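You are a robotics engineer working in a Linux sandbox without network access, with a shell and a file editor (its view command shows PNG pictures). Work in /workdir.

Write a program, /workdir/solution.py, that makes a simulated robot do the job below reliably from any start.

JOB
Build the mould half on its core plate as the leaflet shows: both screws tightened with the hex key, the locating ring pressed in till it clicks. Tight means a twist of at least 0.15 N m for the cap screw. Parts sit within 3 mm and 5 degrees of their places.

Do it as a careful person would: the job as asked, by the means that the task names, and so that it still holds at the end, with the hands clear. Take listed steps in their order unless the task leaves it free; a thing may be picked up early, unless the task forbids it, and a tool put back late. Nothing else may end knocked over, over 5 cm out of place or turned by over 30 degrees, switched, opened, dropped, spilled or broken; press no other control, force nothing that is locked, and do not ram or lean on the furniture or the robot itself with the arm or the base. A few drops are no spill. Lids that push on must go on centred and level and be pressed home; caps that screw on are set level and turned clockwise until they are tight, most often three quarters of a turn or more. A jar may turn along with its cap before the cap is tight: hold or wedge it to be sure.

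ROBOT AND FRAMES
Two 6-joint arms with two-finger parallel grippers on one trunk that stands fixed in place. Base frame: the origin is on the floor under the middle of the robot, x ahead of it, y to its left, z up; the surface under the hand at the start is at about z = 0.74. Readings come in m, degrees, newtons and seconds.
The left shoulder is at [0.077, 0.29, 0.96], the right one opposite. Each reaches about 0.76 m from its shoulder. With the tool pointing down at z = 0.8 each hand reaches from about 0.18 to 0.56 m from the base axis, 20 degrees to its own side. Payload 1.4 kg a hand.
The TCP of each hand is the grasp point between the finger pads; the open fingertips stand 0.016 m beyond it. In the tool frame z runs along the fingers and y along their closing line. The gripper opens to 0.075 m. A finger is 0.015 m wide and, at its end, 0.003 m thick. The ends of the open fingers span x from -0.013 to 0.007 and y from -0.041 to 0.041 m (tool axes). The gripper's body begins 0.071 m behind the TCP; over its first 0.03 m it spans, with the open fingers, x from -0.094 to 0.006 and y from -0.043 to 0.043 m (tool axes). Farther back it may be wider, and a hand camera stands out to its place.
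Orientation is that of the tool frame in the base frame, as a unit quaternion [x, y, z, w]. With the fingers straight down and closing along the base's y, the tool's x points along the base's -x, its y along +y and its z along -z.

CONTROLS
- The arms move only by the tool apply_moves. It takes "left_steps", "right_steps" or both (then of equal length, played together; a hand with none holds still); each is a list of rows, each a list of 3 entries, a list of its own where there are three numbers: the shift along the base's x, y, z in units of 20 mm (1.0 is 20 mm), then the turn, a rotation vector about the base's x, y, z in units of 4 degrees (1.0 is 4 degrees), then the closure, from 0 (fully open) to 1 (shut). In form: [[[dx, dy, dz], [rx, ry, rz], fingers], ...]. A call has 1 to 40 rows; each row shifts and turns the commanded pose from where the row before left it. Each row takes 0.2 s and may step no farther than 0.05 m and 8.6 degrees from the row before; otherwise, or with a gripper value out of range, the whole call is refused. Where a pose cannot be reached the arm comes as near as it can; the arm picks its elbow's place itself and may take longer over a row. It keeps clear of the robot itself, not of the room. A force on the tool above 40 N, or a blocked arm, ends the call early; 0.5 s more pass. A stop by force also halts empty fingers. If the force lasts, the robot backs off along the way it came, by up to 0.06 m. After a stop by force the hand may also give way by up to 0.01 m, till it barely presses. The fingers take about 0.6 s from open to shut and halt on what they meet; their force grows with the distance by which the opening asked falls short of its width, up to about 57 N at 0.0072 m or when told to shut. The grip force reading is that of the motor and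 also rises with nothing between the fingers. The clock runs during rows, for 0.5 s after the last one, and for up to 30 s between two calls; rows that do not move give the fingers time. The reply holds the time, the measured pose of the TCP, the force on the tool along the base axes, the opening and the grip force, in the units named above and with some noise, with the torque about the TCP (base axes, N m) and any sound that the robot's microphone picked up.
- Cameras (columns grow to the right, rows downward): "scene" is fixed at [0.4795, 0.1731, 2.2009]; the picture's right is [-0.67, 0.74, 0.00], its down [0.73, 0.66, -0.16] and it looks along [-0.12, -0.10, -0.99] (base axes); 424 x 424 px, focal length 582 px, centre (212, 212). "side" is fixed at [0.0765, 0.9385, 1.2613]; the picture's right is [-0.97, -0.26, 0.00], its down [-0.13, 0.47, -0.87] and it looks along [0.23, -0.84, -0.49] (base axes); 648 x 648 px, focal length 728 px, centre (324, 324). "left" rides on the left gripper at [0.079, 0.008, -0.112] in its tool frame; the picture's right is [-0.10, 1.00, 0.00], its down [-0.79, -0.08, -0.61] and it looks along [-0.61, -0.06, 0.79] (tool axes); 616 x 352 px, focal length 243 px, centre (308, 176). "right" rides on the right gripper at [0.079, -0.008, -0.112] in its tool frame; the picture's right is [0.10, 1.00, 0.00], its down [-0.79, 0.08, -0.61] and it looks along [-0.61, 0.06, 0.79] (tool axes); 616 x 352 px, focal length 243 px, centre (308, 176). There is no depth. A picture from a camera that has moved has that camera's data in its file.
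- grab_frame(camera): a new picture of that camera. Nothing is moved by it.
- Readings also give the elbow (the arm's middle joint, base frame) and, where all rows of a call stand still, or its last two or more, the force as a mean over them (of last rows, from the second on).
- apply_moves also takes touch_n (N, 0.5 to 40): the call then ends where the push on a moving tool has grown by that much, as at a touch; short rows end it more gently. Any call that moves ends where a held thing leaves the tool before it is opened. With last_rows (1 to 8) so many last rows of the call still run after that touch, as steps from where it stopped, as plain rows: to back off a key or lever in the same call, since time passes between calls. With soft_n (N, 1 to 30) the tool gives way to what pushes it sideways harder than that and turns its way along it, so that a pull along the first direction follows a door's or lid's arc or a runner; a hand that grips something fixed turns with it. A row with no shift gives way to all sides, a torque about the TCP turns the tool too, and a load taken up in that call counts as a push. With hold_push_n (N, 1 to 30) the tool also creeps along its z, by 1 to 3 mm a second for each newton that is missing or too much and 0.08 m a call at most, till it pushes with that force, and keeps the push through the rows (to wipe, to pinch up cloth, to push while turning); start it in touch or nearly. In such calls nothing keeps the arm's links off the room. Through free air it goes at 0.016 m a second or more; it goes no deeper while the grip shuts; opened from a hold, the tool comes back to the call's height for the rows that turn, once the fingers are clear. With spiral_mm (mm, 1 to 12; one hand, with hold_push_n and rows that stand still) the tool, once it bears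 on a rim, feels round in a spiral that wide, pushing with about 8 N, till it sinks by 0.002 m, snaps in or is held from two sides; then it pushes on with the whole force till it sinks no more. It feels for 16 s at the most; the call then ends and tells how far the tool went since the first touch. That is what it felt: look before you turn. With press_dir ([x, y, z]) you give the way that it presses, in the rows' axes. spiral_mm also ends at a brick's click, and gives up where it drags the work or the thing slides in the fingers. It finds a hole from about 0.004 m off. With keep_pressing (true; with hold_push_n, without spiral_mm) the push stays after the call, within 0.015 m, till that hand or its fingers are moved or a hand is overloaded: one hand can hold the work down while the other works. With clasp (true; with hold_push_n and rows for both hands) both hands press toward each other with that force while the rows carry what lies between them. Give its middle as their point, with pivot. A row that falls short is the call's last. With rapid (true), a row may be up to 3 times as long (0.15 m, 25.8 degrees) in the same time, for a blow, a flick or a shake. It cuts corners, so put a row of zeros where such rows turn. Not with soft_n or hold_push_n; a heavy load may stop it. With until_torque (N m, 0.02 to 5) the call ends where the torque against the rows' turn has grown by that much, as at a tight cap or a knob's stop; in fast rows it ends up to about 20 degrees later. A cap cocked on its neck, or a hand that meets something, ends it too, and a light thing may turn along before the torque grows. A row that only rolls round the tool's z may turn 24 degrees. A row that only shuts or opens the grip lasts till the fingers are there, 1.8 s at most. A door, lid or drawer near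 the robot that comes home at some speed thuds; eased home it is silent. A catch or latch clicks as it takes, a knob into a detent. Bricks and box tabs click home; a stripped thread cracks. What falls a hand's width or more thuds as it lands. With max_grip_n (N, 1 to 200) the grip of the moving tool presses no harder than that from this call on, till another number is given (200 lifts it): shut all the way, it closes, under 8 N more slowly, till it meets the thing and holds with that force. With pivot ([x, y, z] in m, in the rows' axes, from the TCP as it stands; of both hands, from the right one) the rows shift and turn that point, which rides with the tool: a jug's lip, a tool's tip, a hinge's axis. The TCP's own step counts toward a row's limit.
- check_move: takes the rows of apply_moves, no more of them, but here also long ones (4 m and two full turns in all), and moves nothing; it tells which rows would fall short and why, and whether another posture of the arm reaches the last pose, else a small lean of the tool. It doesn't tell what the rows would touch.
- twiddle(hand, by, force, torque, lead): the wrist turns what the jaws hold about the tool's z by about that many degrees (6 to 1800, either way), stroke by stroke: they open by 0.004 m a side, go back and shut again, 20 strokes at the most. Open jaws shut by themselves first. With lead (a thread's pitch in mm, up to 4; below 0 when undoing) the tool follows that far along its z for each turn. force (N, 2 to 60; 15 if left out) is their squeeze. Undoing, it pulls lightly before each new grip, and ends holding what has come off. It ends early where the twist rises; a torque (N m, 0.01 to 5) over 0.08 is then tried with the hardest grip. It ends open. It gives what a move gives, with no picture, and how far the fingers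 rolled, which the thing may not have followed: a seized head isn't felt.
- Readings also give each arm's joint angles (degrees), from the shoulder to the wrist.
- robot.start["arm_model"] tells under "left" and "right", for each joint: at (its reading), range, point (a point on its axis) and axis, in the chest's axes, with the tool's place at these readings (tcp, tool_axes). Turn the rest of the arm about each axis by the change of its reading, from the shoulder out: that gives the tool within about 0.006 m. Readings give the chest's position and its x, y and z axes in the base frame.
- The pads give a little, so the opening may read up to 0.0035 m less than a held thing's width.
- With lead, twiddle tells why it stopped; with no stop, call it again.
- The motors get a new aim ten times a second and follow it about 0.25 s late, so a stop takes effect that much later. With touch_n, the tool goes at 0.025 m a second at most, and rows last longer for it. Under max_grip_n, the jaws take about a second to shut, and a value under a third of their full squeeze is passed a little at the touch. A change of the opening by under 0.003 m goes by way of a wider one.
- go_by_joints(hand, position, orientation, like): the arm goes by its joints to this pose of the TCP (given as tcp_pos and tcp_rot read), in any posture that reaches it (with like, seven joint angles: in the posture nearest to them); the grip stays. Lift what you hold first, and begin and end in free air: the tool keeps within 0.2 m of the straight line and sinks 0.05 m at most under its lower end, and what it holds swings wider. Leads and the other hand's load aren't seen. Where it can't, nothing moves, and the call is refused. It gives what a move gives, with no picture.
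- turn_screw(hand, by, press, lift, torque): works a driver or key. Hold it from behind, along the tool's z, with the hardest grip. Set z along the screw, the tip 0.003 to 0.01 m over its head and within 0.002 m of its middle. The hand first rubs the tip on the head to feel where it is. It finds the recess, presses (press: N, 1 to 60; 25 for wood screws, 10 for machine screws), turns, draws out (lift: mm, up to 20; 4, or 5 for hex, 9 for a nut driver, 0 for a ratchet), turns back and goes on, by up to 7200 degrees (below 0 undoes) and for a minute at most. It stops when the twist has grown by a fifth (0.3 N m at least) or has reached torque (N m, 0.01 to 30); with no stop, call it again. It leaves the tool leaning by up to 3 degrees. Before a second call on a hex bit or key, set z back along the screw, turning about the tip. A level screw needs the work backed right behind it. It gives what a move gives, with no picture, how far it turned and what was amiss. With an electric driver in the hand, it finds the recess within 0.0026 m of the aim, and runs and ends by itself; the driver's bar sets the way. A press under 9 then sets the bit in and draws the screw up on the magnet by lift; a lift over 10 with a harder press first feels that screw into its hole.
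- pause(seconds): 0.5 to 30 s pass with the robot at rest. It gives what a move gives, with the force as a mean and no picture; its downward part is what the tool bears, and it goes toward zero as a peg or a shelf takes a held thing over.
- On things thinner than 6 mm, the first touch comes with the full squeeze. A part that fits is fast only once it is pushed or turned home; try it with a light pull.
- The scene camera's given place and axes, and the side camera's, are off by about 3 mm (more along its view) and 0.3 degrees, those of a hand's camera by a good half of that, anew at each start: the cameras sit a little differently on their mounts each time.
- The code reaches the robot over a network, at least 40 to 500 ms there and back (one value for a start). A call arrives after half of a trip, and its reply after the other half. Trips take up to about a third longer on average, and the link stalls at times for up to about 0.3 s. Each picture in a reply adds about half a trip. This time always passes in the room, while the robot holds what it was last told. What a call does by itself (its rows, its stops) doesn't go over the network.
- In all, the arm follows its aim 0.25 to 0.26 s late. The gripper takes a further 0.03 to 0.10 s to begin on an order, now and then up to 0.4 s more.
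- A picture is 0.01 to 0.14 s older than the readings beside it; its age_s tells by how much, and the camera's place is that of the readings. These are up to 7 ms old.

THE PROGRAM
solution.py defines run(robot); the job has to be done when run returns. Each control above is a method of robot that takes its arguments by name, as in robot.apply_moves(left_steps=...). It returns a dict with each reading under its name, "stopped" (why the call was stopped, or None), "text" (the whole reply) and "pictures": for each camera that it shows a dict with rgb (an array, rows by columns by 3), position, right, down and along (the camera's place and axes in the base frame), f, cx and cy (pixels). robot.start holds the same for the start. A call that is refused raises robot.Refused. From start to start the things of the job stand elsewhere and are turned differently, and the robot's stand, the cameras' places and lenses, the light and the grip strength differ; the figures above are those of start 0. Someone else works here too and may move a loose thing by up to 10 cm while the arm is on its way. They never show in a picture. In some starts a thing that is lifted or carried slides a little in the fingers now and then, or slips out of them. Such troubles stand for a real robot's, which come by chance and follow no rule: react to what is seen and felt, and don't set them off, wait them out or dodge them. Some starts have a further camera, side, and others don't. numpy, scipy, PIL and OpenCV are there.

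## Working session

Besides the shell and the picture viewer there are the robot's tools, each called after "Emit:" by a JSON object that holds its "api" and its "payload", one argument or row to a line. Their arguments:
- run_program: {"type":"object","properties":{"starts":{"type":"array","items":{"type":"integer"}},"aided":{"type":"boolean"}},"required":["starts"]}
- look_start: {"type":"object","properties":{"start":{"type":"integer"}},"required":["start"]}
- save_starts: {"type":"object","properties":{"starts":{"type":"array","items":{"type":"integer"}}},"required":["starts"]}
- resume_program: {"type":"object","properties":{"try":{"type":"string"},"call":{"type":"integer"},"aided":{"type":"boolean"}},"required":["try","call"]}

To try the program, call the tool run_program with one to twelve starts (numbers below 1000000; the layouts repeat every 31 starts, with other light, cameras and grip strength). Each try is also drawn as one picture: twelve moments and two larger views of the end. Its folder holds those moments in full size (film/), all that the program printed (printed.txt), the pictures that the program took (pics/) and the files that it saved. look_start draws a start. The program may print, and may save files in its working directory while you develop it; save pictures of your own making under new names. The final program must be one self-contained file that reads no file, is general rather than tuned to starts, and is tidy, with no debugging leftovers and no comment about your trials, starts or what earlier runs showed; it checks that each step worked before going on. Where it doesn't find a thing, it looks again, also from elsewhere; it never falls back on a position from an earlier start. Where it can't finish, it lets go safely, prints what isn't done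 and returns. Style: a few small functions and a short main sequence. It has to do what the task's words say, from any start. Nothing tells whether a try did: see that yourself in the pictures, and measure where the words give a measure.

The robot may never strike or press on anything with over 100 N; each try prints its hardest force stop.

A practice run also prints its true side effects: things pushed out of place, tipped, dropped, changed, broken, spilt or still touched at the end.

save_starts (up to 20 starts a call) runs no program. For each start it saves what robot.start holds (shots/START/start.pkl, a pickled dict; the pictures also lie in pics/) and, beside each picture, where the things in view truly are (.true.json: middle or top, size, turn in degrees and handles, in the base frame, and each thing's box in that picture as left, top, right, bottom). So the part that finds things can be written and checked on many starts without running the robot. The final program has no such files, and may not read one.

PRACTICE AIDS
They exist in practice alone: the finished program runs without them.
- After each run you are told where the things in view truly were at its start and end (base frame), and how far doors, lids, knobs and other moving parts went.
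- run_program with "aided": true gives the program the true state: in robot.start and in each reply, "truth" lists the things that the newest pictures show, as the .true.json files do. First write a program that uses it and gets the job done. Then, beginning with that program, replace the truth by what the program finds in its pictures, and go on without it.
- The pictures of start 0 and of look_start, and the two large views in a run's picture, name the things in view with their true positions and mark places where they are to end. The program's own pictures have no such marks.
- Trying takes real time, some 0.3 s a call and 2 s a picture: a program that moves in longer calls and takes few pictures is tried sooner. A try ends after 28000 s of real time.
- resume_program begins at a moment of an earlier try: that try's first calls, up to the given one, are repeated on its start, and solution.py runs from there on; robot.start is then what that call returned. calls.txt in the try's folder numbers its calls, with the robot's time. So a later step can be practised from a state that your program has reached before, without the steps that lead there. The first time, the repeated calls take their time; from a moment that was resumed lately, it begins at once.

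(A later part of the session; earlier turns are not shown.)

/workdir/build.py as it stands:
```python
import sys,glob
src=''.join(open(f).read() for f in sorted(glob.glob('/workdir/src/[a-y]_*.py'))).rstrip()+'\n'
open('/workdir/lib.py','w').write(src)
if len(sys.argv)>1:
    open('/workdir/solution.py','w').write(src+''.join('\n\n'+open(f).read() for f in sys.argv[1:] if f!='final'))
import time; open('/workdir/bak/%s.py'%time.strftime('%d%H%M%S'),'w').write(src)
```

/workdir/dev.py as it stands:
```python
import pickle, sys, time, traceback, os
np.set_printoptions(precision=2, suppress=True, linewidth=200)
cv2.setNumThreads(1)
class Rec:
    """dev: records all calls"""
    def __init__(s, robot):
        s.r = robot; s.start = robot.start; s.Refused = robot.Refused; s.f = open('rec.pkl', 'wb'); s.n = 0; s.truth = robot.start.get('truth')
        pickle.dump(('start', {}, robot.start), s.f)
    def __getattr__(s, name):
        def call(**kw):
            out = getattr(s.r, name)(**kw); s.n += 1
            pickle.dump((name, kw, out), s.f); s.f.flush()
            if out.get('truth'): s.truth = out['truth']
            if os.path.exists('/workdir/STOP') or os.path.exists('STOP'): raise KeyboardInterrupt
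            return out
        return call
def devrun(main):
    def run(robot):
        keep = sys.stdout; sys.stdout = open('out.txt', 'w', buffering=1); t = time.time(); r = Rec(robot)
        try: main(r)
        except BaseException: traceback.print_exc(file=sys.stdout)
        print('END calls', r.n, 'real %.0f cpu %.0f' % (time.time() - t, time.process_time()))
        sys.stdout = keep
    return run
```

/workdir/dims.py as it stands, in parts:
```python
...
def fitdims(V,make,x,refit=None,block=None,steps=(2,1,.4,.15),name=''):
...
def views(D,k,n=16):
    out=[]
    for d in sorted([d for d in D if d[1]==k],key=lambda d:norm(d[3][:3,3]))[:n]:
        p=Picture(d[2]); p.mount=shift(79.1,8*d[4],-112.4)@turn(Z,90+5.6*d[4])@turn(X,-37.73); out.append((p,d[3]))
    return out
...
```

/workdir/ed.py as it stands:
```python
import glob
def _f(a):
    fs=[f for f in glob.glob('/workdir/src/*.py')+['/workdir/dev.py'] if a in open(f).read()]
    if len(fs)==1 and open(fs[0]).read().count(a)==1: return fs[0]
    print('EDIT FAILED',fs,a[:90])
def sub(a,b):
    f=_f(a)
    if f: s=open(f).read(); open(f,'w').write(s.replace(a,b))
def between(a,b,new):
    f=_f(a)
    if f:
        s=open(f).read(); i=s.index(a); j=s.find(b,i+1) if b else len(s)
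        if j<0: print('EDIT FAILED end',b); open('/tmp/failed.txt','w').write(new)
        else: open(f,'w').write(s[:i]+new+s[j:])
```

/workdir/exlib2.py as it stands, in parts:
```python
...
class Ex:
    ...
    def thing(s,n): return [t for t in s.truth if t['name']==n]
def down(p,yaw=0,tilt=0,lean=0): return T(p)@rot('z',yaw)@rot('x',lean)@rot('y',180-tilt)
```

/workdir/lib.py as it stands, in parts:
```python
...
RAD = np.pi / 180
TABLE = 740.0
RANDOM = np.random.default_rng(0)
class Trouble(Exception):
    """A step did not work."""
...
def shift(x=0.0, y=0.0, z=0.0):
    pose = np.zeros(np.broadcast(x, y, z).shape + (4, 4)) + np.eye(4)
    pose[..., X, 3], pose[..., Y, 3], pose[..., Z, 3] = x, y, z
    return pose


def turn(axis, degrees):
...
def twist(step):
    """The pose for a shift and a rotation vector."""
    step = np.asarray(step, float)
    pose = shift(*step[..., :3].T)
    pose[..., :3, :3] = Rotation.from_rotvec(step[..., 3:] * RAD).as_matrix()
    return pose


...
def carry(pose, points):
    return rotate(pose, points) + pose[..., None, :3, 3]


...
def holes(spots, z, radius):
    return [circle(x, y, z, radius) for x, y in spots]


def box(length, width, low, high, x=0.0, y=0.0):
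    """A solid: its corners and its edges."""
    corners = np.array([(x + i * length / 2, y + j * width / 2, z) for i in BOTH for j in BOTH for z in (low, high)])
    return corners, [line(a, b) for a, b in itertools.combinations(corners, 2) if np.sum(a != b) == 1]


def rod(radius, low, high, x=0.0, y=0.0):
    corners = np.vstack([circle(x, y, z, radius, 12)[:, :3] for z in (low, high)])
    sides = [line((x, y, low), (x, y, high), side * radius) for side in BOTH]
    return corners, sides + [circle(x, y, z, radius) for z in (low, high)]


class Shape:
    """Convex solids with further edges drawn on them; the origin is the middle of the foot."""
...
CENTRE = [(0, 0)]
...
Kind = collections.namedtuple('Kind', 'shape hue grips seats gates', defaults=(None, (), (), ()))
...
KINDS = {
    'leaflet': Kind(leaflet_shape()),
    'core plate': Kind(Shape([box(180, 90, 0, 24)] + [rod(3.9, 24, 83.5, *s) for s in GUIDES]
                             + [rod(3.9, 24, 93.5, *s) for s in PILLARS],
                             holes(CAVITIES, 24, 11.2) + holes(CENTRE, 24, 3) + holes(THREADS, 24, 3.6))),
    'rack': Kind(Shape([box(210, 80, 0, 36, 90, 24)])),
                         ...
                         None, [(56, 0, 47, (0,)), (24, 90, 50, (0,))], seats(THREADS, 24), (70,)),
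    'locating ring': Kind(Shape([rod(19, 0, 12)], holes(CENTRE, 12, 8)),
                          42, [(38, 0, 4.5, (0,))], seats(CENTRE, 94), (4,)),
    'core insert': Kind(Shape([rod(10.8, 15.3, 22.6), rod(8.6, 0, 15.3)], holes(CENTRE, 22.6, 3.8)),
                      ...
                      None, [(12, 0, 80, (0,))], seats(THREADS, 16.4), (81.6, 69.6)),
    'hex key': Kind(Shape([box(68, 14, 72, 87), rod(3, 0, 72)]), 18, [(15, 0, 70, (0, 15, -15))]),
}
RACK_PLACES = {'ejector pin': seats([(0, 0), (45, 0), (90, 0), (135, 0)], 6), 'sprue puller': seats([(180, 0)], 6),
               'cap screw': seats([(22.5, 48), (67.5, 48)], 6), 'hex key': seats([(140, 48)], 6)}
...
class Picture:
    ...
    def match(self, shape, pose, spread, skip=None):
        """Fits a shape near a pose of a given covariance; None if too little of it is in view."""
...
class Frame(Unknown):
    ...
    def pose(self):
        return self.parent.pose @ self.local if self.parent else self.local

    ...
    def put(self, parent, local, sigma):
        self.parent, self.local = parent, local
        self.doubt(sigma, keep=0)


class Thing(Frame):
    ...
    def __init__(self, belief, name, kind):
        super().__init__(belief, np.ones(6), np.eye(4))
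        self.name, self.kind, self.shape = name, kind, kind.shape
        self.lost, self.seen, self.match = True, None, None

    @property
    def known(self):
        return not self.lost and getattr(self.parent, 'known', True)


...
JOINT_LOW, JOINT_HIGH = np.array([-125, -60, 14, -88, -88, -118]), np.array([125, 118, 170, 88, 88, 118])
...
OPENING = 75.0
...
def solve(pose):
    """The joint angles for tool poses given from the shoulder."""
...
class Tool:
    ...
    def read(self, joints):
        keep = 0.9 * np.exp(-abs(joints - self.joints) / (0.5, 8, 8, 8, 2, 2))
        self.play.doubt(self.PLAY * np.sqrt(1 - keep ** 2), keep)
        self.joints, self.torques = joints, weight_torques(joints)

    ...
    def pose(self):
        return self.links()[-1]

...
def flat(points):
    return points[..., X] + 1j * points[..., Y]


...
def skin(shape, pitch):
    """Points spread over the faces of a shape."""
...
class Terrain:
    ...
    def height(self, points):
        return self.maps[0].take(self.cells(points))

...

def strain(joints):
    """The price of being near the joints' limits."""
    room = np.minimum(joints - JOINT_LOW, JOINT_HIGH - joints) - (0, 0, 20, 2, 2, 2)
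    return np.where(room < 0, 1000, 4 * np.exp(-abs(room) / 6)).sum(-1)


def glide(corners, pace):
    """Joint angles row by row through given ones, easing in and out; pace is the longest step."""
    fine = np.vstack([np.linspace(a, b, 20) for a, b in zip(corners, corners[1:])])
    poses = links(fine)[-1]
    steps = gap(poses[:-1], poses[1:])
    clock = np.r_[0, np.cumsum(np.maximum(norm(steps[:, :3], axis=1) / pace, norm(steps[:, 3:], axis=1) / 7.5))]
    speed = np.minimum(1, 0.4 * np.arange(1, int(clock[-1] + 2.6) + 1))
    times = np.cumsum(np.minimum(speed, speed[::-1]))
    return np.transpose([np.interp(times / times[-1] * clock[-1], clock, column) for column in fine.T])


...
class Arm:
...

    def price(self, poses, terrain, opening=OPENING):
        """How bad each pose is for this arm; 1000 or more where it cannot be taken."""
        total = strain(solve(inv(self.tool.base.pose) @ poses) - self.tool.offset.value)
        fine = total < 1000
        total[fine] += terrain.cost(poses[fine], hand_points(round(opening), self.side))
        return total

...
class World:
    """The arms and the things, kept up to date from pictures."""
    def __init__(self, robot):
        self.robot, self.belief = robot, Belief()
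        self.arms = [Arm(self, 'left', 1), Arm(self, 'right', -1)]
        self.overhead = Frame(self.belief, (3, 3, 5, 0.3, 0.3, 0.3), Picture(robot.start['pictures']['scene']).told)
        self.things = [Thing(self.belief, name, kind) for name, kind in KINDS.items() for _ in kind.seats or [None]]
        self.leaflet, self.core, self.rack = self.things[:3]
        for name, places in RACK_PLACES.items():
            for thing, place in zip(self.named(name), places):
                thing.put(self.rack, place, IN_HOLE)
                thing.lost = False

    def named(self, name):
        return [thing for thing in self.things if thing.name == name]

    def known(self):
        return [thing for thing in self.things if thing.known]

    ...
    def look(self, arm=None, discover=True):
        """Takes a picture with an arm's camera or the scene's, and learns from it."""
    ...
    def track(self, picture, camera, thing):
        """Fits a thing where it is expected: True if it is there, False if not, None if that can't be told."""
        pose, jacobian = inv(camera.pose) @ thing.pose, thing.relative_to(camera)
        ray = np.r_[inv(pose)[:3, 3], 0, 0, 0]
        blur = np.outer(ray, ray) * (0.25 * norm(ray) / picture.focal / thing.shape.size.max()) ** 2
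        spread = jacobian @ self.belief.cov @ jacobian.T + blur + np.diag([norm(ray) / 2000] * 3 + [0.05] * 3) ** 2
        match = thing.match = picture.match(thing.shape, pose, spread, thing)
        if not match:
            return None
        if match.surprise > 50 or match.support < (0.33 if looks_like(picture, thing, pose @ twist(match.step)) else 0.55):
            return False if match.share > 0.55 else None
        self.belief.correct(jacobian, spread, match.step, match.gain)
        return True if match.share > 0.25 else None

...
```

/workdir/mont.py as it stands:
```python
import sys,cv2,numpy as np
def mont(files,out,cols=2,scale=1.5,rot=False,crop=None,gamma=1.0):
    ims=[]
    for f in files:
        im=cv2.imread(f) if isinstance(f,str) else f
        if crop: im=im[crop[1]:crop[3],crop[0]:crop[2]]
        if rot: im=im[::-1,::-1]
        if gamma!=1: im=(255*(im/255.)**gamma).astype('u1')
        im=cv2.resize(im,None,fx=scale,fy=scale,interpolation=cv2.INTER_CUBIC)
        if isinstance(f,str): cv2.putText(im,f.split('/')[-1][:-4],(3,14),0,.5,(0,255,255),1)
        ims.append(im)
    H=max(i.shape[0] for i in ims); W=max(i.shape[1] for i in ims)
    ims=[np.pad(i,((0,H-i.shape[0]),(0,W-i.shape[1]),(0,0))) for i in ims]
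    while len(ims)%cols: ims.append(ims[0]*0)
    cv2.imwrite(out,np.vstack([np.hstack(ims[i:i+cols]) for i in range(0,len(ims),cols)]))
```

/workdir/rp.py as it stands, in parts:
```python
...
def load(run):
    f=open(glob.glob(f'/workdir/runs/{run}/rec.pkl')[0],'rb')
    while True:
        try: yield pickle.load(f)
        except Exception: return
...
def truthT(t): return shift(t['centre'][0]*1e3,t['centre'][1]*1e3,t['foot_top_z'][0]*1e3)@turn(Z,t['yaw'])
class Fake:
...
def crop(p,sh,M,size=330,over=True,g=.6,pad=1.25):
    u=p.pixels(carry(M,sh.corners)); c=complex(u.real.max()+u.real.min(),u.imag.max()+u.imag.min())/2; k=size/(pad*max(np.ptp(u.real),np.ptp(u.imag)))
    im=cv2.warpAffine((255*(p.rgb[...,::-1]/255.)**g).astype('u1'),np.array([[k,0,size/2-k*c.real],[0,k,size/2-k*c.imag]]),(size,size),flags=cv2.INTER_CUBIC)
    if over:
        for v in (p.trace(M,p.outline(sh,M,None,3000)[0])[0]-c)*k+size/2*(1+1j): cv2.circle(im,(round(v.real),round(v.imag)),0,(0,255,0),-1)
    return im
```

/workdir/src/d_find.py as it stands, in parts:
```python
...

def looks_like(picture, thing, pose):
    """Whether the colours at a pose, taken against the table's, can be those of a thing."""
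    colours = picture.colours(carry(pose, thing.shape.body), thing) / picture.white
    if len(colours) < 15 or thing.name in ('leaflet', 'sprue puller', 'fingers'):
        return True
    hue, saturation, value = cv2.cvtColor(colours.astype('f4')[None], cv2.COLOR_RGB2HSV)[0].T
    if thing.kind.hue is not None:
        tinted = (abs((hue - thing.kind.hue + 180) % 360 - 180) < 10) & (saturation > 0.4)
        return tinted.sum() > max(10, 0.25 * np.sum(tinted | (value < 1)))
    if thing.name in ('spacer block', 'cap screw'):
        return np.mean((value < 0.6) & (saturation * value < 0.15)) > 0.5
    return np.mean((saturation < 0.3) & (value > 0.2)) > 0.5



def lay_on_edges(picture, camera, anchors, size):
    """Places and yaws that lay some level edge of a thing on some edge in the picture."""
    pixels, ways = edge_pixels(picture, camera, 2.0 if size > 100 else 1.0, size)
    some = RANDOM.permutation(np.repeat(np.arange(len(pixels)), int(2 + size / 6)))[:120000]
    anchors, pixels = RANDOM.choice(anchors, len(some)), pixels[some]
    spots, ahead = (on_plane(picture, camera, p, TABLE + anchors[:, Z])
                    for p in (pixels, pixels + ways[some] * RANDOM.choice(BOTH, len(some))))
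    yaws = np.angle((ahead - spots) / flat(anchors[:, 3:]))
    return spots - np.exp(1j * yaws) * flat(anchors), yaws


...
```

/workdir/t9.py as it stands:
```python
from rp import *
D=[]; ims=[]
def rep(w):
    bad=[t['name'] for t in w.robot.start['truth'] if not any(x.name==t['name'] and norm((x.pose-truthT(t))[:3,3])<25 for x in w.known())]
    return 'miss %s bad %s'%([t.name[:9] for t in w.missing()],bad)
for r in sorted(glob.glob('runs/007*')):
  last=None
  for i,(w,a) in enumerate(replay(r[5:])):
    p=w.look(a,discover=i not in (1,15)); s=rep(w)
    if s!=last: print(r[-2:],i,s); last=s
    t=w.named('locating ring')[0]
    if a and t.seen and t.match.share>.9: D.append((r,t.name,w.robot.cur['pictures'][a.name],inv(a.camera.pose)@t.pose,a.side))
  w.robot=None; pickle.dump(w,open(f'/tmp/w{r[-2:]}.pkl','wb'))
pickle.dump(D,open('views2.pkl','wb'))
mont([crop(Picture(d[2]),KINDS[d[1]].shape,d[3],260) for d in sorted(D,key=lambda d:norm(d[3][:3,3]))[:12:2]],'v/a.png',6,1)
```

View /workdir/v/a.png

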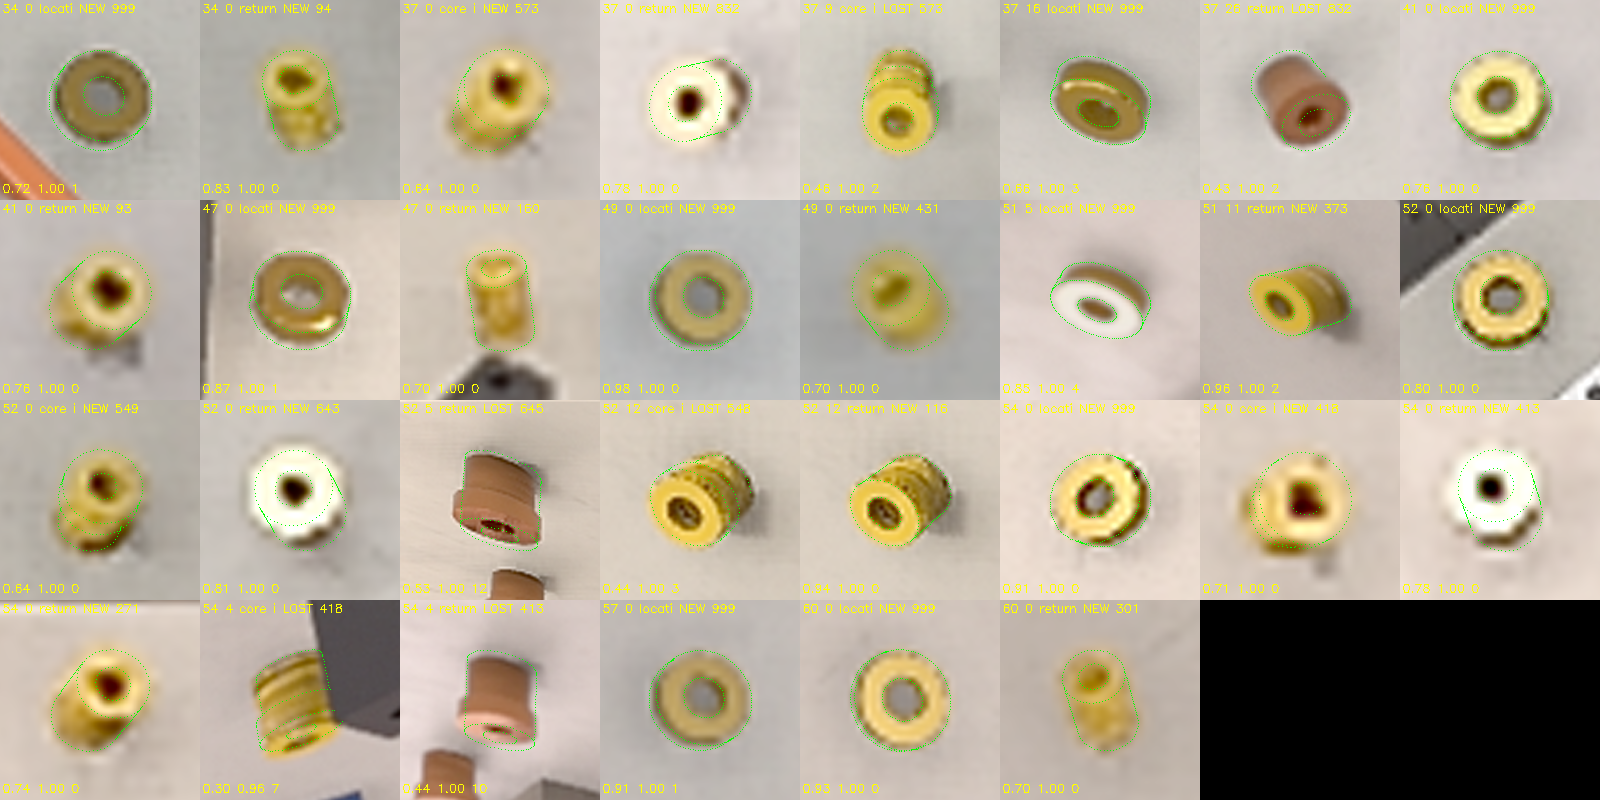

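```bash
cd /workdir && cat > /tmp/e.py <<'EOF'
from ed import *
between("def looks_like(","def lay_on_edges",'''def looks_like(picture, thing, pose):
    """Whether the colours at a pose, taken against the table's, are those of a thing; None if glare hides them."""
    if thing.name in ('leaflet', 'rack', 'sprue puller', 'ejector pin', 'fingers'):
        return True
    colours = picture.colours(carry(pose, thing.shape.body), thing)
    colours = colours[colours.max(1) < 235] / picture.white
    if len(colours) < 15:
        return None if thing.kind.hue else True
    hue, saturation, value = cv2.cvtColor(colours.astype('f4')[None], cv2.COLOR_RGB2HSV)[0].T
    if thing.kind.hue:
        tinted = saturation > 0.4
        if tinted.mean() < 0.3:
            return None if np.median(value) > 1.1 else False
        return bool(abs(np.median((hue[tinted] - thing.kind.hue + 180) % 360) - 180) < 10)
    if thing.name in ('spacer block', 'cap screw'):
        return bool(np.mean((value < 0.7) & (saturation * value < 0.15)) > 0.5)
    return bool(np.mean((saturation < 0.3) & (value > 0.2)) > 0.5)


''')
sub("""        if match.surprise > 50 or match.support < (0.33 if looks_like(picture, thing, pose @ twist(match.step)) else 0.55):
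""","""        alien = looks_like(picture, thing, pose @ twist(match.step)) is False
        if match.surprise > 50 or match.support < (0.7 if alien else 0.33):
""")
EOF
PYTHONPATH=. python /tmp/e.py; python build.py; python t9.py; cat dims.py
```

```text
34 0 miss ['spacer bl'] bad []
34 11 miss [] bad []
37 0 miss ['locating ', 'core inse'] bad ['core insert']
37 7 miss [] bad []
41 0 miss ['core inse', 'core inse'] bad ['core insert', 'core insert']
41 4 miss ['core inse'] bad ['core insert']
41 22 miss [] bad []
47 0 miss ['leaflet', 'core plat', 'clamp pla', 'ejector p', 'spacer bl', 'spacer bl'] bad ['core plate', 'ejector plate', 'clamp plate', 'spacer block']
49 0 miss [] bad []
51 0 miss ['clamp pla', 'pin retai', 'spacer bl', 'spacer bl', 'locating ', 'core inse', 'return sp', 'return sp'] bad ['support plate', 'pin retainer', 'clamp plate', 'core insert', 'return spring', 'spacer block']
51 2 miss ['pin retai', 'spacer bl', 'spacer bl', 'locating ', 'core inse', 'return sp', 'return sp'] bad ['support plate', 'pin retainer', 'core insert', 'return spring', 'spacer block']
51 5 miss ['pin retai', 'spacer bl', 'spacer bl', 'locating ', 'return sp', 'return sp'] bad ['support plate', 'pin retainer', 'return spring', 'spacer block']
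51 7 miss ['pin retai', 'spacer bl', 'spacer bl', 'locating ', 'return sp'] bad ['support plate', 'pin retainer', 'spacer block']
51 9 miss ['pin retai', 'spacer bl', 'locating ', 'return sp'] bad ['support plate', 'pin retainer', 'spacer block']
51 10 miss ['pin retai', 'locating ', 'return sp'] bad ['support plate', 'pin retainer', 'spacer block']
51 11 miss ['pin retai', 'locating '] bad ['support plate', 'pin retainer', 'spacer block']
51 12 miss ['locating '] bad ['support plate', 'spacer block']
52 0 miss ['spacer bl', 'spacer bl', 'core inse'] bad ['core insert', 'spacer block']
52 7 miss ['spacer bl', 'spacer bl'] bad ['spacer block']
52 8 miss ['spacer bl'] bad ['spacer block']
52 11 miss [] bad []
54 0 miss ['core inse', 'core inse'] bad ['core insert', 'core insert']
54 5 miss ['core inse'] bad ['core insert']
54 7 miss [] bad []
57 0 miss ['return sp'] bad []
60 0 miss ['support p', 'spacer bl'] bad ['support plate', 'spacer block']
60 2 miss ['support p'] bad ['support plate']
60 12 miss [] bad []
from rp import *
def fitdims(V,make,x,refit=None,block=None,steps=(2,1,.4,.15),name=''):
    x=np.array(x,float)
    def score(x):
        sh=make(*x); tot=0
        for p,M in V:
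            p.blockers=[]; p.block(0,gripper_shape(75),inv(p.mount),4) if hasattr(p,'mount') else 0
            if block: p.block(1,block,M,-.4)
            E,_=p.outline(sh,M,None,4000)
            if len(E)<20: continue
            u,n,L,J=p.leverage(M,E); o,c=p.nearest_edges(u,n,R)
            if refit is not None:
                d=np.zeros(6)
                for _ in range(3): W=c/(1+((o-J@d)/.6)**2)**2; d=np.linalg.solve(J.T*W@J+np.diag(1/np.square(refit)),J.T@(W*o))
                o=o-J@d
            tot+=np.mean(c/(1+(o/(R/3))**2))
        return tot/len(V)
    for st in steps:
        R=4 if st>=1 else 2; best=score(x)
        for rep in range(2):
          for i in range(len(x)):
            for sg in (1,-1):
                while True:
                    y=x.copy(); y[i]+=sg*st*(1 if abs(x[i])>12 else .3); s=score(y)
                    if s<=best: break
                    x,best=y,s
    print(name,len(V),x,'%.3f'%best,flush=True); return x
def views(D,k,n=16):
    out=[]
    for d in sorted([d for d in D if d[1]==k],key=lambda d:norm(d[3][:3,3]))[:n]:
        p=Picture(d[2]); p.mount=shift(79.1,8*d[4],-112.4)@turn(Z,90+5.6*d[4])@turn(X,-37.73); out.append((p,d[3]))
    return out
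if __name__=='__main__':
    D=pickle.load(open('views.pkl','rb')); V=views(D,'rack',24); B=SHAPES['rack']
    fitdims(V,lambda x,y,L,W,a,b,r:Shape([box(L,W,a,b,x,y),rod(r,6,a,x,y)]),(140,50,70,14,77,91,3),block=B,name='key')
    fitdims(V,lambda x,y,r,R,a,b:Shape([s for d in (0,45) for s in (rod(r,6,a,x+d,y),rod(R,a,b,x+d,y))]),(22.5,50,4,6.5,88,96),block=B,name='screw')
    fitdims(V,lambda x,y,r,R,a,b:Shape([s for d in (0,45,90,135) for s in (rod(r,6,a,x+d,y),rod(R,a,b,x+d,y))]),(0,0,3,6,70,75),block=B,name='pin')
    fitdims(V,lambda x,y,r,R,a,b:Shape([rod(r,6,a,x,y),rod(R,a,b,x,y)]),(180,0,3,6,58,63),block=B,name='puller')
    P=(.5,.5,.3,.2,.2,1); st=(.4,.15)
    fitdims(V,lambda L,W,H:Shape([box(L,W,0,H,90,25)]),(210,80,36),P,name='rack',steps=st)
    fitdims(views(D,'core insert',30),lambda r,R,a,b,h:Shape([rod(r,0,a),rod(R,a,b)],holes(CENTRE,b,h)),(9,11,18,23,3.8),P,name='insert',steps=st)
    fitdims(views(D,'return spring',30),lambda R,b,h:Shape([rod(R,0,b)],holes(CENTRE,b,h)),(9.7,26,4.8),P,name='spring',steps=st)
    fitdims(views(D,'spacer block'),lambda L,W,H,h:Shape([box(L,W,0,H)],holes([(0,-18),(0,0),(0,18)],H,h)),(24,56,62,4.2),P,name='spacer',steps=st)
    fitdims(views(D,'pin retainer'),lambda L,W,H,g,h:Shape([box(L,W,0,H)],holes(GUIDES,H,g)+holes(CAVITIES+CENTRE,H,h)),(116,56,12,4.2,6.55),P,name='ret',steps=st)
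    fitdims(views(D,'support plate'),lambda L,W,H,g,h:Shape([box(L,W,0,H)],holes(GUIDES,H,g)+holes(CAVITIES+CENTRE,H,h)),(116,56,10,4.2,3.15),P,name='sup',steps=st)
```

```bash
cd /workdir && cat > /tmp/t.py <<'EOF'
from dims import *
D=pickle.load(open('views2.pkl','rb')); V=views(D,'locating ring',24)
x=fitdims(V,lambda R,b,h:Shape([rod(R,0,b)],holes(CENTRE,b,h)),(19,12,8),(1,1,.3,.2,.2,1),name='ring',steps=(1,.4,.15))
print([round(norm(M[:3,3])) for p,M in V])
mont([crop(p,KINDS['locating ring'].shape,M,260,over=False) for p,M in V[:12]],'v/a.png',6,1)
EOF
PYTHONPATH=. python /tmp/t.py
```

```text
Traceback (most recent call last):
  File "/tmp/t.py", line 1, in <module>
    from dims import *
  File "/workdir/dims.py", line 1, in <module>
    from rp import *
  File "/workdir/rp.py", line 2, in <module>
    import lib; from lib import *; import pickle,json,time,sys,glob
    ^^^^^^^^^^
  File "/workdir/lib.py", line 10, in <module>
    import cv2
ModuleNotFoundError: No module named 'cv2'
```

```bash
cd /workdir && python - < /tmp/t.py
```

```text
ring 18 [18.   10.55  8.72] 0.746
[327, 343, 352, 364, 367, 370, 372, 393, 402, 402, 405, 405, 410, 417, 427, 431, 433, 438]
```

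View /workdir/v/a.png

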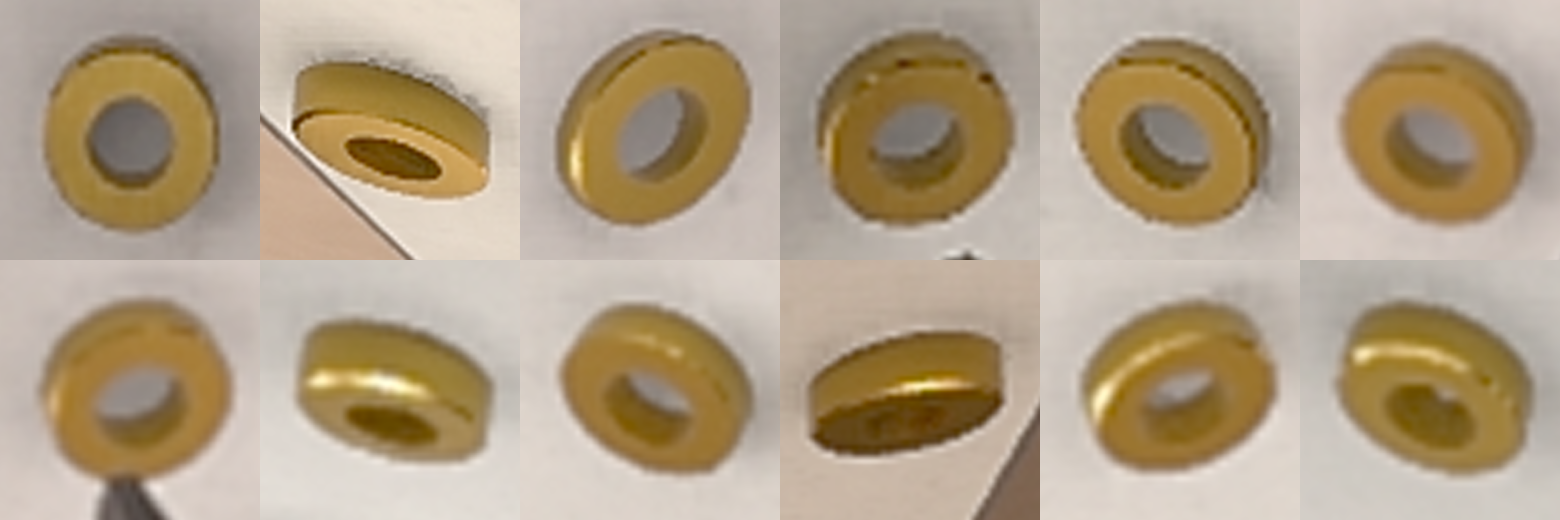

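```bash
cd /workdir && python - <<'EOF'
from ed import *
sub("""Kind(Shape([rod(19, 0, 12)], holes(CENTRE, 12, 8)),
                          42, [(38, 0, 4.5, (0,))]""","""Kind(Shape([rod(18, 0, 11)], holes(CENTRE, 11, 8.4)),
                          42, [(36, 0, 4, (0,))]""")
sub("""        self.lost, self.seen, self.match = True, None, None
""","""        self.lost, self.seen, self.match = True, None, None
        self.round = abs(self.shape.size[X] - self.shape.size[Y]) < 0.1
        self.symmetries = turn(Z, np.arange(0, 360, 15 if self.round else 180))
""")
sub("""        total = strain(solve(inv(self.tool.base.pose) @ poses) - self.tool.offset.value)
        fine = total < 1000
""","""        total = self.strain(poses)
        fine = total < 1000
""")
sub("""    def price(self, poses, terrain, opening=OPENING):
""","""    def strain(self, poses):
        return strain(solve(inv(self.tool.base.pose) @ poses) - self.tool.offset.value)

    def price(self, poses, terrain, opening=OPENING):
""")
between("def strain(joints):","def glide(",'''def strain(joints):
    """The price of being near the joints' limits or at full stretch."""
    room = np.minimum(joints - JOINT_LOW, JOINT_HIGH - joints) - (0, 0, 8, 1, 2, 2)
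    return np.where(room < 0, 1000, (4, 4, 25, 4, 4, 4) * np.exp(-abs(room) / (6, 6, 9, 6, 6, 6))).sum(-1)


''')
EOF
cat > src/h_plan.py <<'EOF'

# ---------------------------------------------------------------- choosing grips

Grip = collections.namedtuple('Grip', 'pinch pose width opening price')
TILTS = (0, -12, 10, 20, 30, 38, 45, 52, 58)
DROPS = np.array([0, 3, 6, 9, 13, 18])


def grips(thing):
    """The ways to hold a thing; pinch lies upright between the fingertips, pose is the tool's."""
    found = []
    for width, yaw, low, offsets in thing.kind.grips:
        for x, tilt in itertools.product(offsets, TILTS):
            pinch = shift(x, 0, low + 6) @ turn(Z, yaw)
            found.append(Grip(pinch, pinch @ turn(Y, 180 - tilt) @ shift(z=-10), width,
                              min(OPENING, width + (14 if thing.round else 20)), (tilt / 25) ** 2 + (x / 15) ** 2))
    return found


def access(arm, terrain, poses, grip, rise, drops=DROPS[:1]):
    """The prices of holding a thing at poses and above them, for each height at which it is let go."""
    tools = poses @ grip.pose
    return (arm.price(shift(z=drops) @ tools[:, None], terrain, grip.opening) + 0.3 * drops
            + arm.strain(shift(z=rise) @ tools)[:, None])


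def headroom(thing):
    """How far a thing has to rise to come free."""
    return 45 if thing.name in RACK_PLACES else 20


def plan(world, thing, seat):
    """An arm, a grip and a turn of the thing that bring it to its seat, or else to a stop on the table."""
    terrain, ways = world.terrain(thing), list(itertools.product(world.arms, grips(thing)))

    def prices(pose, *heights):
        return np.array([access(arm, terrain, pose @ thing.symmetries, grip, *heights).min(1) + grip.price / 2
                         for arm, grip in ways])
    taking = prices(thing.pose, headroom(thing))
    setting = prices(seat, max(thing.kind.gates) + 15, DROPS).min(1)
    options = [(taking.min(1) + setting, None)]
    if options[0][0].min() > setting.min() + 9:
        for stop in free_stops(world, thing, terrain, seat):
            there = prices(stop, 20).min(1)
            options.append((taking.min(1) + there + (there + setting).min() + 7, stop))
    totals, stop = min(options, key=lambda option: option[0].min())
    if totals.min() >= 1000:
        raise Trouble(f'no arm can bring the {thing.name} to its place')
    best = totals.argmin()
    log('plan', thing.name, ways[best][0].name, 'tilt %.0f x %.0f w %d' % (np.degrees(np.arcsin(-ways[best][1].pose[2, 0])), ways[best][1].pinch[0, 3], ways[best][1].width), 'price %.1f take %.1f set %.1f' % (totals.min(), taking[best].min(), setting.min()), 'RELAY' if stop is not None else '')
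    return *ways[best], thing.symmetries[taking[best].argmin()], stop


def free_stops(world, thing, terrain, seat, count=14):
    """Poses on free table, amid the things that stand on it, where a thing can be set down."""
    if thing.name in RACK_PLACES:
        return []
    standing = np.array([flat(t.pose[:3, 3]) for t in world.known() if not t.parent] + world.spots)
    spots = RANDOM.dirichlet(np.full(len(standing), 0.15), 1500) @ standing
    poses = shift(spots.real, spots.imag, TABLE) @ turn(Z, RANDOM.uniform(-60, 60, len(spots)))
    ground = skin(Shape([box(*thing.shape.size[:2] + 50, 0, 1)]), 12)
    free = (terrain.height(carry(poses, ground)) == TABLE).all(1)
    reach = [abs(spots - flat(min((arm.tool.shoulder for arm in world.arms), key=lambda s: norm((s - end)[:2, 3]))[:3, 3]))
             for end in (thing.pose, seat)]
    order = np.argsort(np.maximum(abs(reach[0] - 430), abs(reach[1] - 400)) + RANDOM.uniform(0, 80, len(spots)))
    return poses[order[free[order]][:count]]

EOF
python - <<'EOF'
from ed import *
sub("""        self.leaflet, self.core, self.rack = self.things[:3]
""","""        self.leaflet, self.core, self.rack = self.things[:3]
        self.spots = []
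""")
sub("18, [(15, 0, 70, (0, 15, -15))]),","18, [(15, 0, 72, (0,))], (), (30,)),")
EOF
cat > build.py <<'EOF'
import sys,glob,time,re
src=''.join(open(f).read() for f in sorted(glob.glob('/workdir/src/[a-y]_*.py'))).rstrip()+'\n'
open('/workdir/lib.py','w').write(src+'\n\ndef log(*a): print(*a)\n')
open('/workdir/bak/%s.py'%time.strftime('%d%H%M%S'),'w').write(src)
if sys.argv[1:]==['final']:
    open('/workdir/solution.py','w').write(re.sub(r'(?m)^ *log\(.*\n','',src))
elif len(sys.argv)>1:
    open('/workdir/solution.py','w').write(src+''.join('\n\n'+open(f).read() for f in sys.argv[1:]))
EOF
cat >> dev.py <<'EOF'
REC = [None]
def log(*a):
    print('[%d]' % (REC[0].n if REC[0] else 0), *a)
EOF
sed -i "s/r = Rec(robot)$/r = REC[0] = Rec(robot)/" dev.py
python build.py; python - <<'EOF'
import pickle,json
s=pickle.load(open('/workdir/shots/4/start.pkl','rb')); print(s.keys())
d=json.load(open('/workdir/shots/4/pics/000_scene.true.json')); print(type(d)); 
for t in (d if isinstance(d,list) else d['things']): print(t['name'],t['centre'],t['foot_top_z'],t['yaw'],t.get('size'))
EOF
```

```text
dict_keys(['stopped', 'text', 'time', 'left_tcp_pos', 'left_tcp_rot', 'left_ft_force', 'left_moment', 'left_gripper_width', 'left_finger_force', 'left_joint angles', 'left_elbow', 'right_tcp_pos', 'right_tcp_rot', 'right_ft_force', 'right_moment', 'right_gripper_width', 'right_finger_force', 'right_joint angles', 'right_elbow', 'chest position', 'chest axes', 'pictures', 'arm_model'])
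<class 'dict'>
core plate [0.414, 0.01, 0.787] [0.74, 0.834] -110.0 [0.18, 0.09, 0.094]
support plate [0.262, 0.319, 0.745] [0.74, 0.75] 95.0 [0.116, 0.056, 0.01]
pin retainer [0.385, 0.289, 0.746] [0.74, 0.752] 57.0 [0.116, 0.056, 0.012]
ejector plate [0.541, 0.335, 0.744] [0.74, 0.749] 164.0 [0.116, 0.056, 0.009]
clamp plate [0.258, 0.057, 0.746] [0.74, 0.752] -80.0 [0.18, 0.056, 0.012]
core insert [0.311, -0.127, 0.751] [0.74, 0.763] -83.0 [0.022, 0.022, 0.023]
ejector pin [0.482, -0.166, 0.78] [0.746, 0.815] -90.0 [0.012, 0.012, 0.069]
core insert [0.331, -0.212, 0.751] [0.74, 0.763] 108.0 [0.022, 0.022, 0.023]
ejector pin [0.482, -0.211, 0.78] [0.746, 0.815] -90.0 [0.012, 0.012, 0.069]
core insert [0.393, -0.31, 0.751] [0.74, 0.763] -105.0 [0.022, 0.022, 0.023]
ejector pin [0.482, -0.256, 0.78] [0.746, 0.815] -90.0 [0.012, 0.012, 0.069]
core insert [0.411, -0.362, 0.751] [0.74, 0.763] 135.0 [0.022, 0.022, 0.023]
ejector pin [0.482, -0.301, 0.78] [0.746, 0.815] -90.0 [0.012, 0.012, 0.069]
sprue puller [0.482, -0.346, 0.774] [0.746, 0.803] -90.0 [0.012, 0.012, 0.057]
return spring [0.27, 0.413, 0.753] [0.74, 0.766] 30.0 [0.02, 0.019, 0.026]
spacer block [0.552, 0.141, 0.771] [0.74, 0.802] -120.0 [0.024, 0.056, 0.062]
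```

```bash
cd /workdir && cat > tw.py <<'EOF'
from rp import *
def truthworld(n):
    s=pickle.load(open(f'/workdir/shots/{n}/start.pkl','rb')); T=json.load(open(f'/workdir/shots/{n}/pics/000_scene.true.json'))['things']
    w=World(Fake(s))
    for t in T:
        c=[x for x in w.named(t['name']) if x.lost]
        if c: c[0].put(None,truthT(t),np.full(6,.5)); c[0].lost=False
    pins=[complex(*t['centre'][:2])*1e3 for t in T if t['name']=='ejector pin']; pu=[complex(*t['centre'][:2])*1e3 for t in T if t['name']=='sprue puller'][0]
    p=max(pins,key=lambda p:abs(p-pu)); w.rack.put(None,shift(p.real,p.imag,TABLE)@turn(Z,np.angle(pu-p)/RAD),np.full(6,.5)); w.rack.lost=False
    w.look(); w.spots=[flat(t.pose[:3,3]) for t in w.known() if t is not w.leaflet]
    return w
ORDER=['core insert','support plate','return spring','pin retainer','sprue puller','ejector pin','ejector plate','spacer block','clamp plate','cap screw','locating ring']
if __name__=='__main__':
  L=[]; lib.log=lambda *a:L.append(a)
  for n in map(int,sys.argv[1:]) if sys.argv[1:] else range(31):
    w=truthworld(n); out=[]; t0=time.time()
    for name in ORDER:
        o=[]
        for t,seat in zip(w.named(name),KINDS[name].seats):
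            if t.known:
              s=''
              for hop in range(3):
                try: arm,g,sym,stop=plan(w,t,w.core.pose@seat)
                except Trouble: s+='XX'; break
                s+=arm.name[0].upper()+L[-1][3].split()[1]
                if stop is None: break
                t.put(None,stop,np.ones(6)); s+='>'
              o.append(s)
            t.put(w.core,seat,np.ones(6)); t.lost=False
        out.append(name.split()[0][:2]+name.split()[1][:2]+' '+','.join(dict.fromkeys(o)))
    print(n,'|'.join(out),'%.0fs'%(time.time()-t0),flush=True)
EOF
python tw.py
```

```text
0 coin L0,R38,L20,L30|supl L10|resp L0,L-12|pire R45|sppu R30|ejpi R30,R38|ejpl L10|spbl L0,L30|clpl L38|casc R45,R30|lori  1s
1 coin R20,R38,R10|supl R38|resp L-12,L30|pire L20|sppu R20|ejpi R20,R30,R-12|ejpl L30|spbl L10,L38|clpl L20|casc R30,R20|lori R20 1s
2 coin R30,R0,R10,R20|supl R30|resp R52,R45|pire R30|sppu R0|ejpi R0,R10|ejpl L38|spbl L30,L0>R0|clpl R0|casc R0|lori R-12 1s
3 coin R20,R0|supl L-12>R20|resp L38,L20|pire L38|sppu R20|ejpi R30,R20|ejpl L38|spbl L0>R38,L20|clpl R20|casc R38,R20|lori R30 1s
4 coin R0,R20|supl L30|resp L-12,L10|pire L-12|sppu R-12|ejpi R20,R0|ejpl L20|spbl L20,L-12|clpl R20|casc R20,R30|lori L10 1s
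5 coin L45,R0|supl R20|resp L10,L30|pire L10|sppu R0|ejpi R-12,R0,R10|ejpl L10|spbl L10,L38|clpl L20|casc R30,R0|lori R20 1s
6 coin L20,L38,R30>L20,R52|supl L20|resp L45|pire L20|sppu L45|ejpi L38|ejpl XX|spbl L38,L30|clpl L20|casc L45,L52|lori L30 1s
7 coin R0,R-12,R38|supl R30|resp L38,L20|pire L30|sppu R-12|ejpi R10|ejpl L38|spbl L45|clpl R10|casc R30,R0|lori R20 1s
8 coin R0,R20,R-12|supl L20|resp R10,L38|pire L20|sppu R-12|ejpi R10,R-12,R20|ejpl L30|spbl L-12>L20|clpl R10|casc R20,R30|lori R-12 1s
9 coin R20,R0,R10|supl R30|resp R0|pire L20|sppu R10|ejpi R10,R-12,R20|ejpl L30|spbl L20,L38|clpl R10|casc R30,R20|lori R-12 1s
10 coin L45,R30,R38|supl L45|resp L52,L30|pire L45|sppu R38|ejpi R38,R30|ejpl L45|spbl L30>R30,L38|clpl L45|casc R38,R45|lori R30 1s
11 coin R20,L20,R30,R38|supl L30|resp R45,L38|pire R30|sppu R20|ejpi R30,R20|ejpl L30|spbl L45|clpl L30|casc R20,R38|lori R20 1s
12 coin R30,L45,L30,R38|supl L20|resp L38,L10|pire L20|sppu R38|ejpi R38,R45|ejpl L30|spbl L38,L20|clpl L-12|casc R38,R52|lori L30 1s
13 coin L30,R20,L20,R0|supl L10|resp L30,L-12|pire L10|sppu R-12|ejpi R10|ejpl L10|spbl L30,L10|clpl L20|casc R30,R20|lori R0 1s
14 coin R0,R20,R10|supl L38|resp R30,R0|pire R0|sppu R0|ejpi R10,R0|ejpl R38|spbl R30,R20|clpl R0|casc R20,R0|lori R20 1s
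15 coin R0,R20|supl R30|resp L38,L20|pire L45|sppu R20|ejpi R10,R20|ejpl L30|spbl L30>R20,L45|clpl R10|casc R20|lori  1s
16 coin R0,R-12|supl R10|resp R38,R52|pire L52|sppu R-12|ejpi R-12,R0|ejpl R10|spbl R45,R30|clpl R30|casc R0|lori  1s
17 coin R20,R30,R0|supl L10|resp L0,L38|pire L20|sppu R30|ejpi R30,R-12|ejpl L20|spbl L0|clpl L10|casc R38,R20|lori R20 1s
18 coin L38,R45,L20,L30|supl L30|resp L52|pire L30|sppu R45|ejpi R45,R38|ejpl L30|spbl L45,L30|clpl L30|casc R38,R52|lori L45 1s
19 coin R-12,R0,R20|supl L20|resp L10,R38|pire L20|sppu R-12|ejpi R10,R20,R-12|ejpl L20|spbl L30,L38|clpl L20|casc R20,R30|lori  1s
20 coin R30,R58,R38|supl R30|resp L52,L45|pire L0>R38|sppu R30|ejpi R30,R38|ejpl L20>R38|spbl L58|clpl R38|casc R30,R45|lori R30 2s
21 coin R-12,R52,R10,R0|supl R20|resp L45,L30|pire R38|sppu R20|ejpi R30,R20|ejpl L45|spbl L0>R38,L38|clpl R30|casc R38,R20|lori  1s
22 coin R0,R10|supl L30|resp R10,L20|pire L30|sppu R0|ejpi R10,R0|ejpl L38|spbl R10,L-12>R10|clpl R20|casc R0,R20|lori R0 1s
23 coin L38,L30,L45|supl L30|resp L38|pire L38|sppu R45|ejpi L45,R45,R52|ejpl L52|spbl L45|clpl L38|casc R45,R52|lori R45 1s
24 coin R20,R38,R0|supl L-12>R30|resp L45|pire R38|sppu R30|ejpi R30,R20|ejpl L45|spbl L38,L0>R30|clpl R30|casc R38,R20|lori  1s
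25 coin R-12|supl L-12>R10|resp L30|pire L20|sppu R0|ejpi R0|ejpl L20|spbl L38|clpl L10|casc R0|lori  2s
26 coin R38,R30,R20|supl L30|resp L38,L10|pire L30|sppu R30|ejpi R38,R30|ejpl XX|spbl L38|clpl R30|casc R45,R30|lori R30 1s
27 coin R20,R0|supl R10|resp L45,R38|pire R20|sppu R10|ejpi R10,R0|ejpl L38|spbl R38,L30|clpl R0|casc R20|lori  1s
28 coin L45,R38,L20,L10|supl L45|resp L0|pire L-12|sppu R30|ejpi R30,R38|ejpl L38|spbl L20|clpl L-12|casc R45,R20|lori R38 1s
29 coin R30,R38|supl R45|resp R45,L52|pire R52|sppu R38|ejpi R38,R30|ejpl L30>R45|spbl L52,L58>R30|clpl R52|casc R45,R38|lori  1s
30 coin R10,R20,R0,L38|supl R30|resp R45,R30|pire L30|sppu R0|ejpi R10,R-12|ejpl L45|spbl R45,L30|clpl R10|casc R20|lori  1s
```

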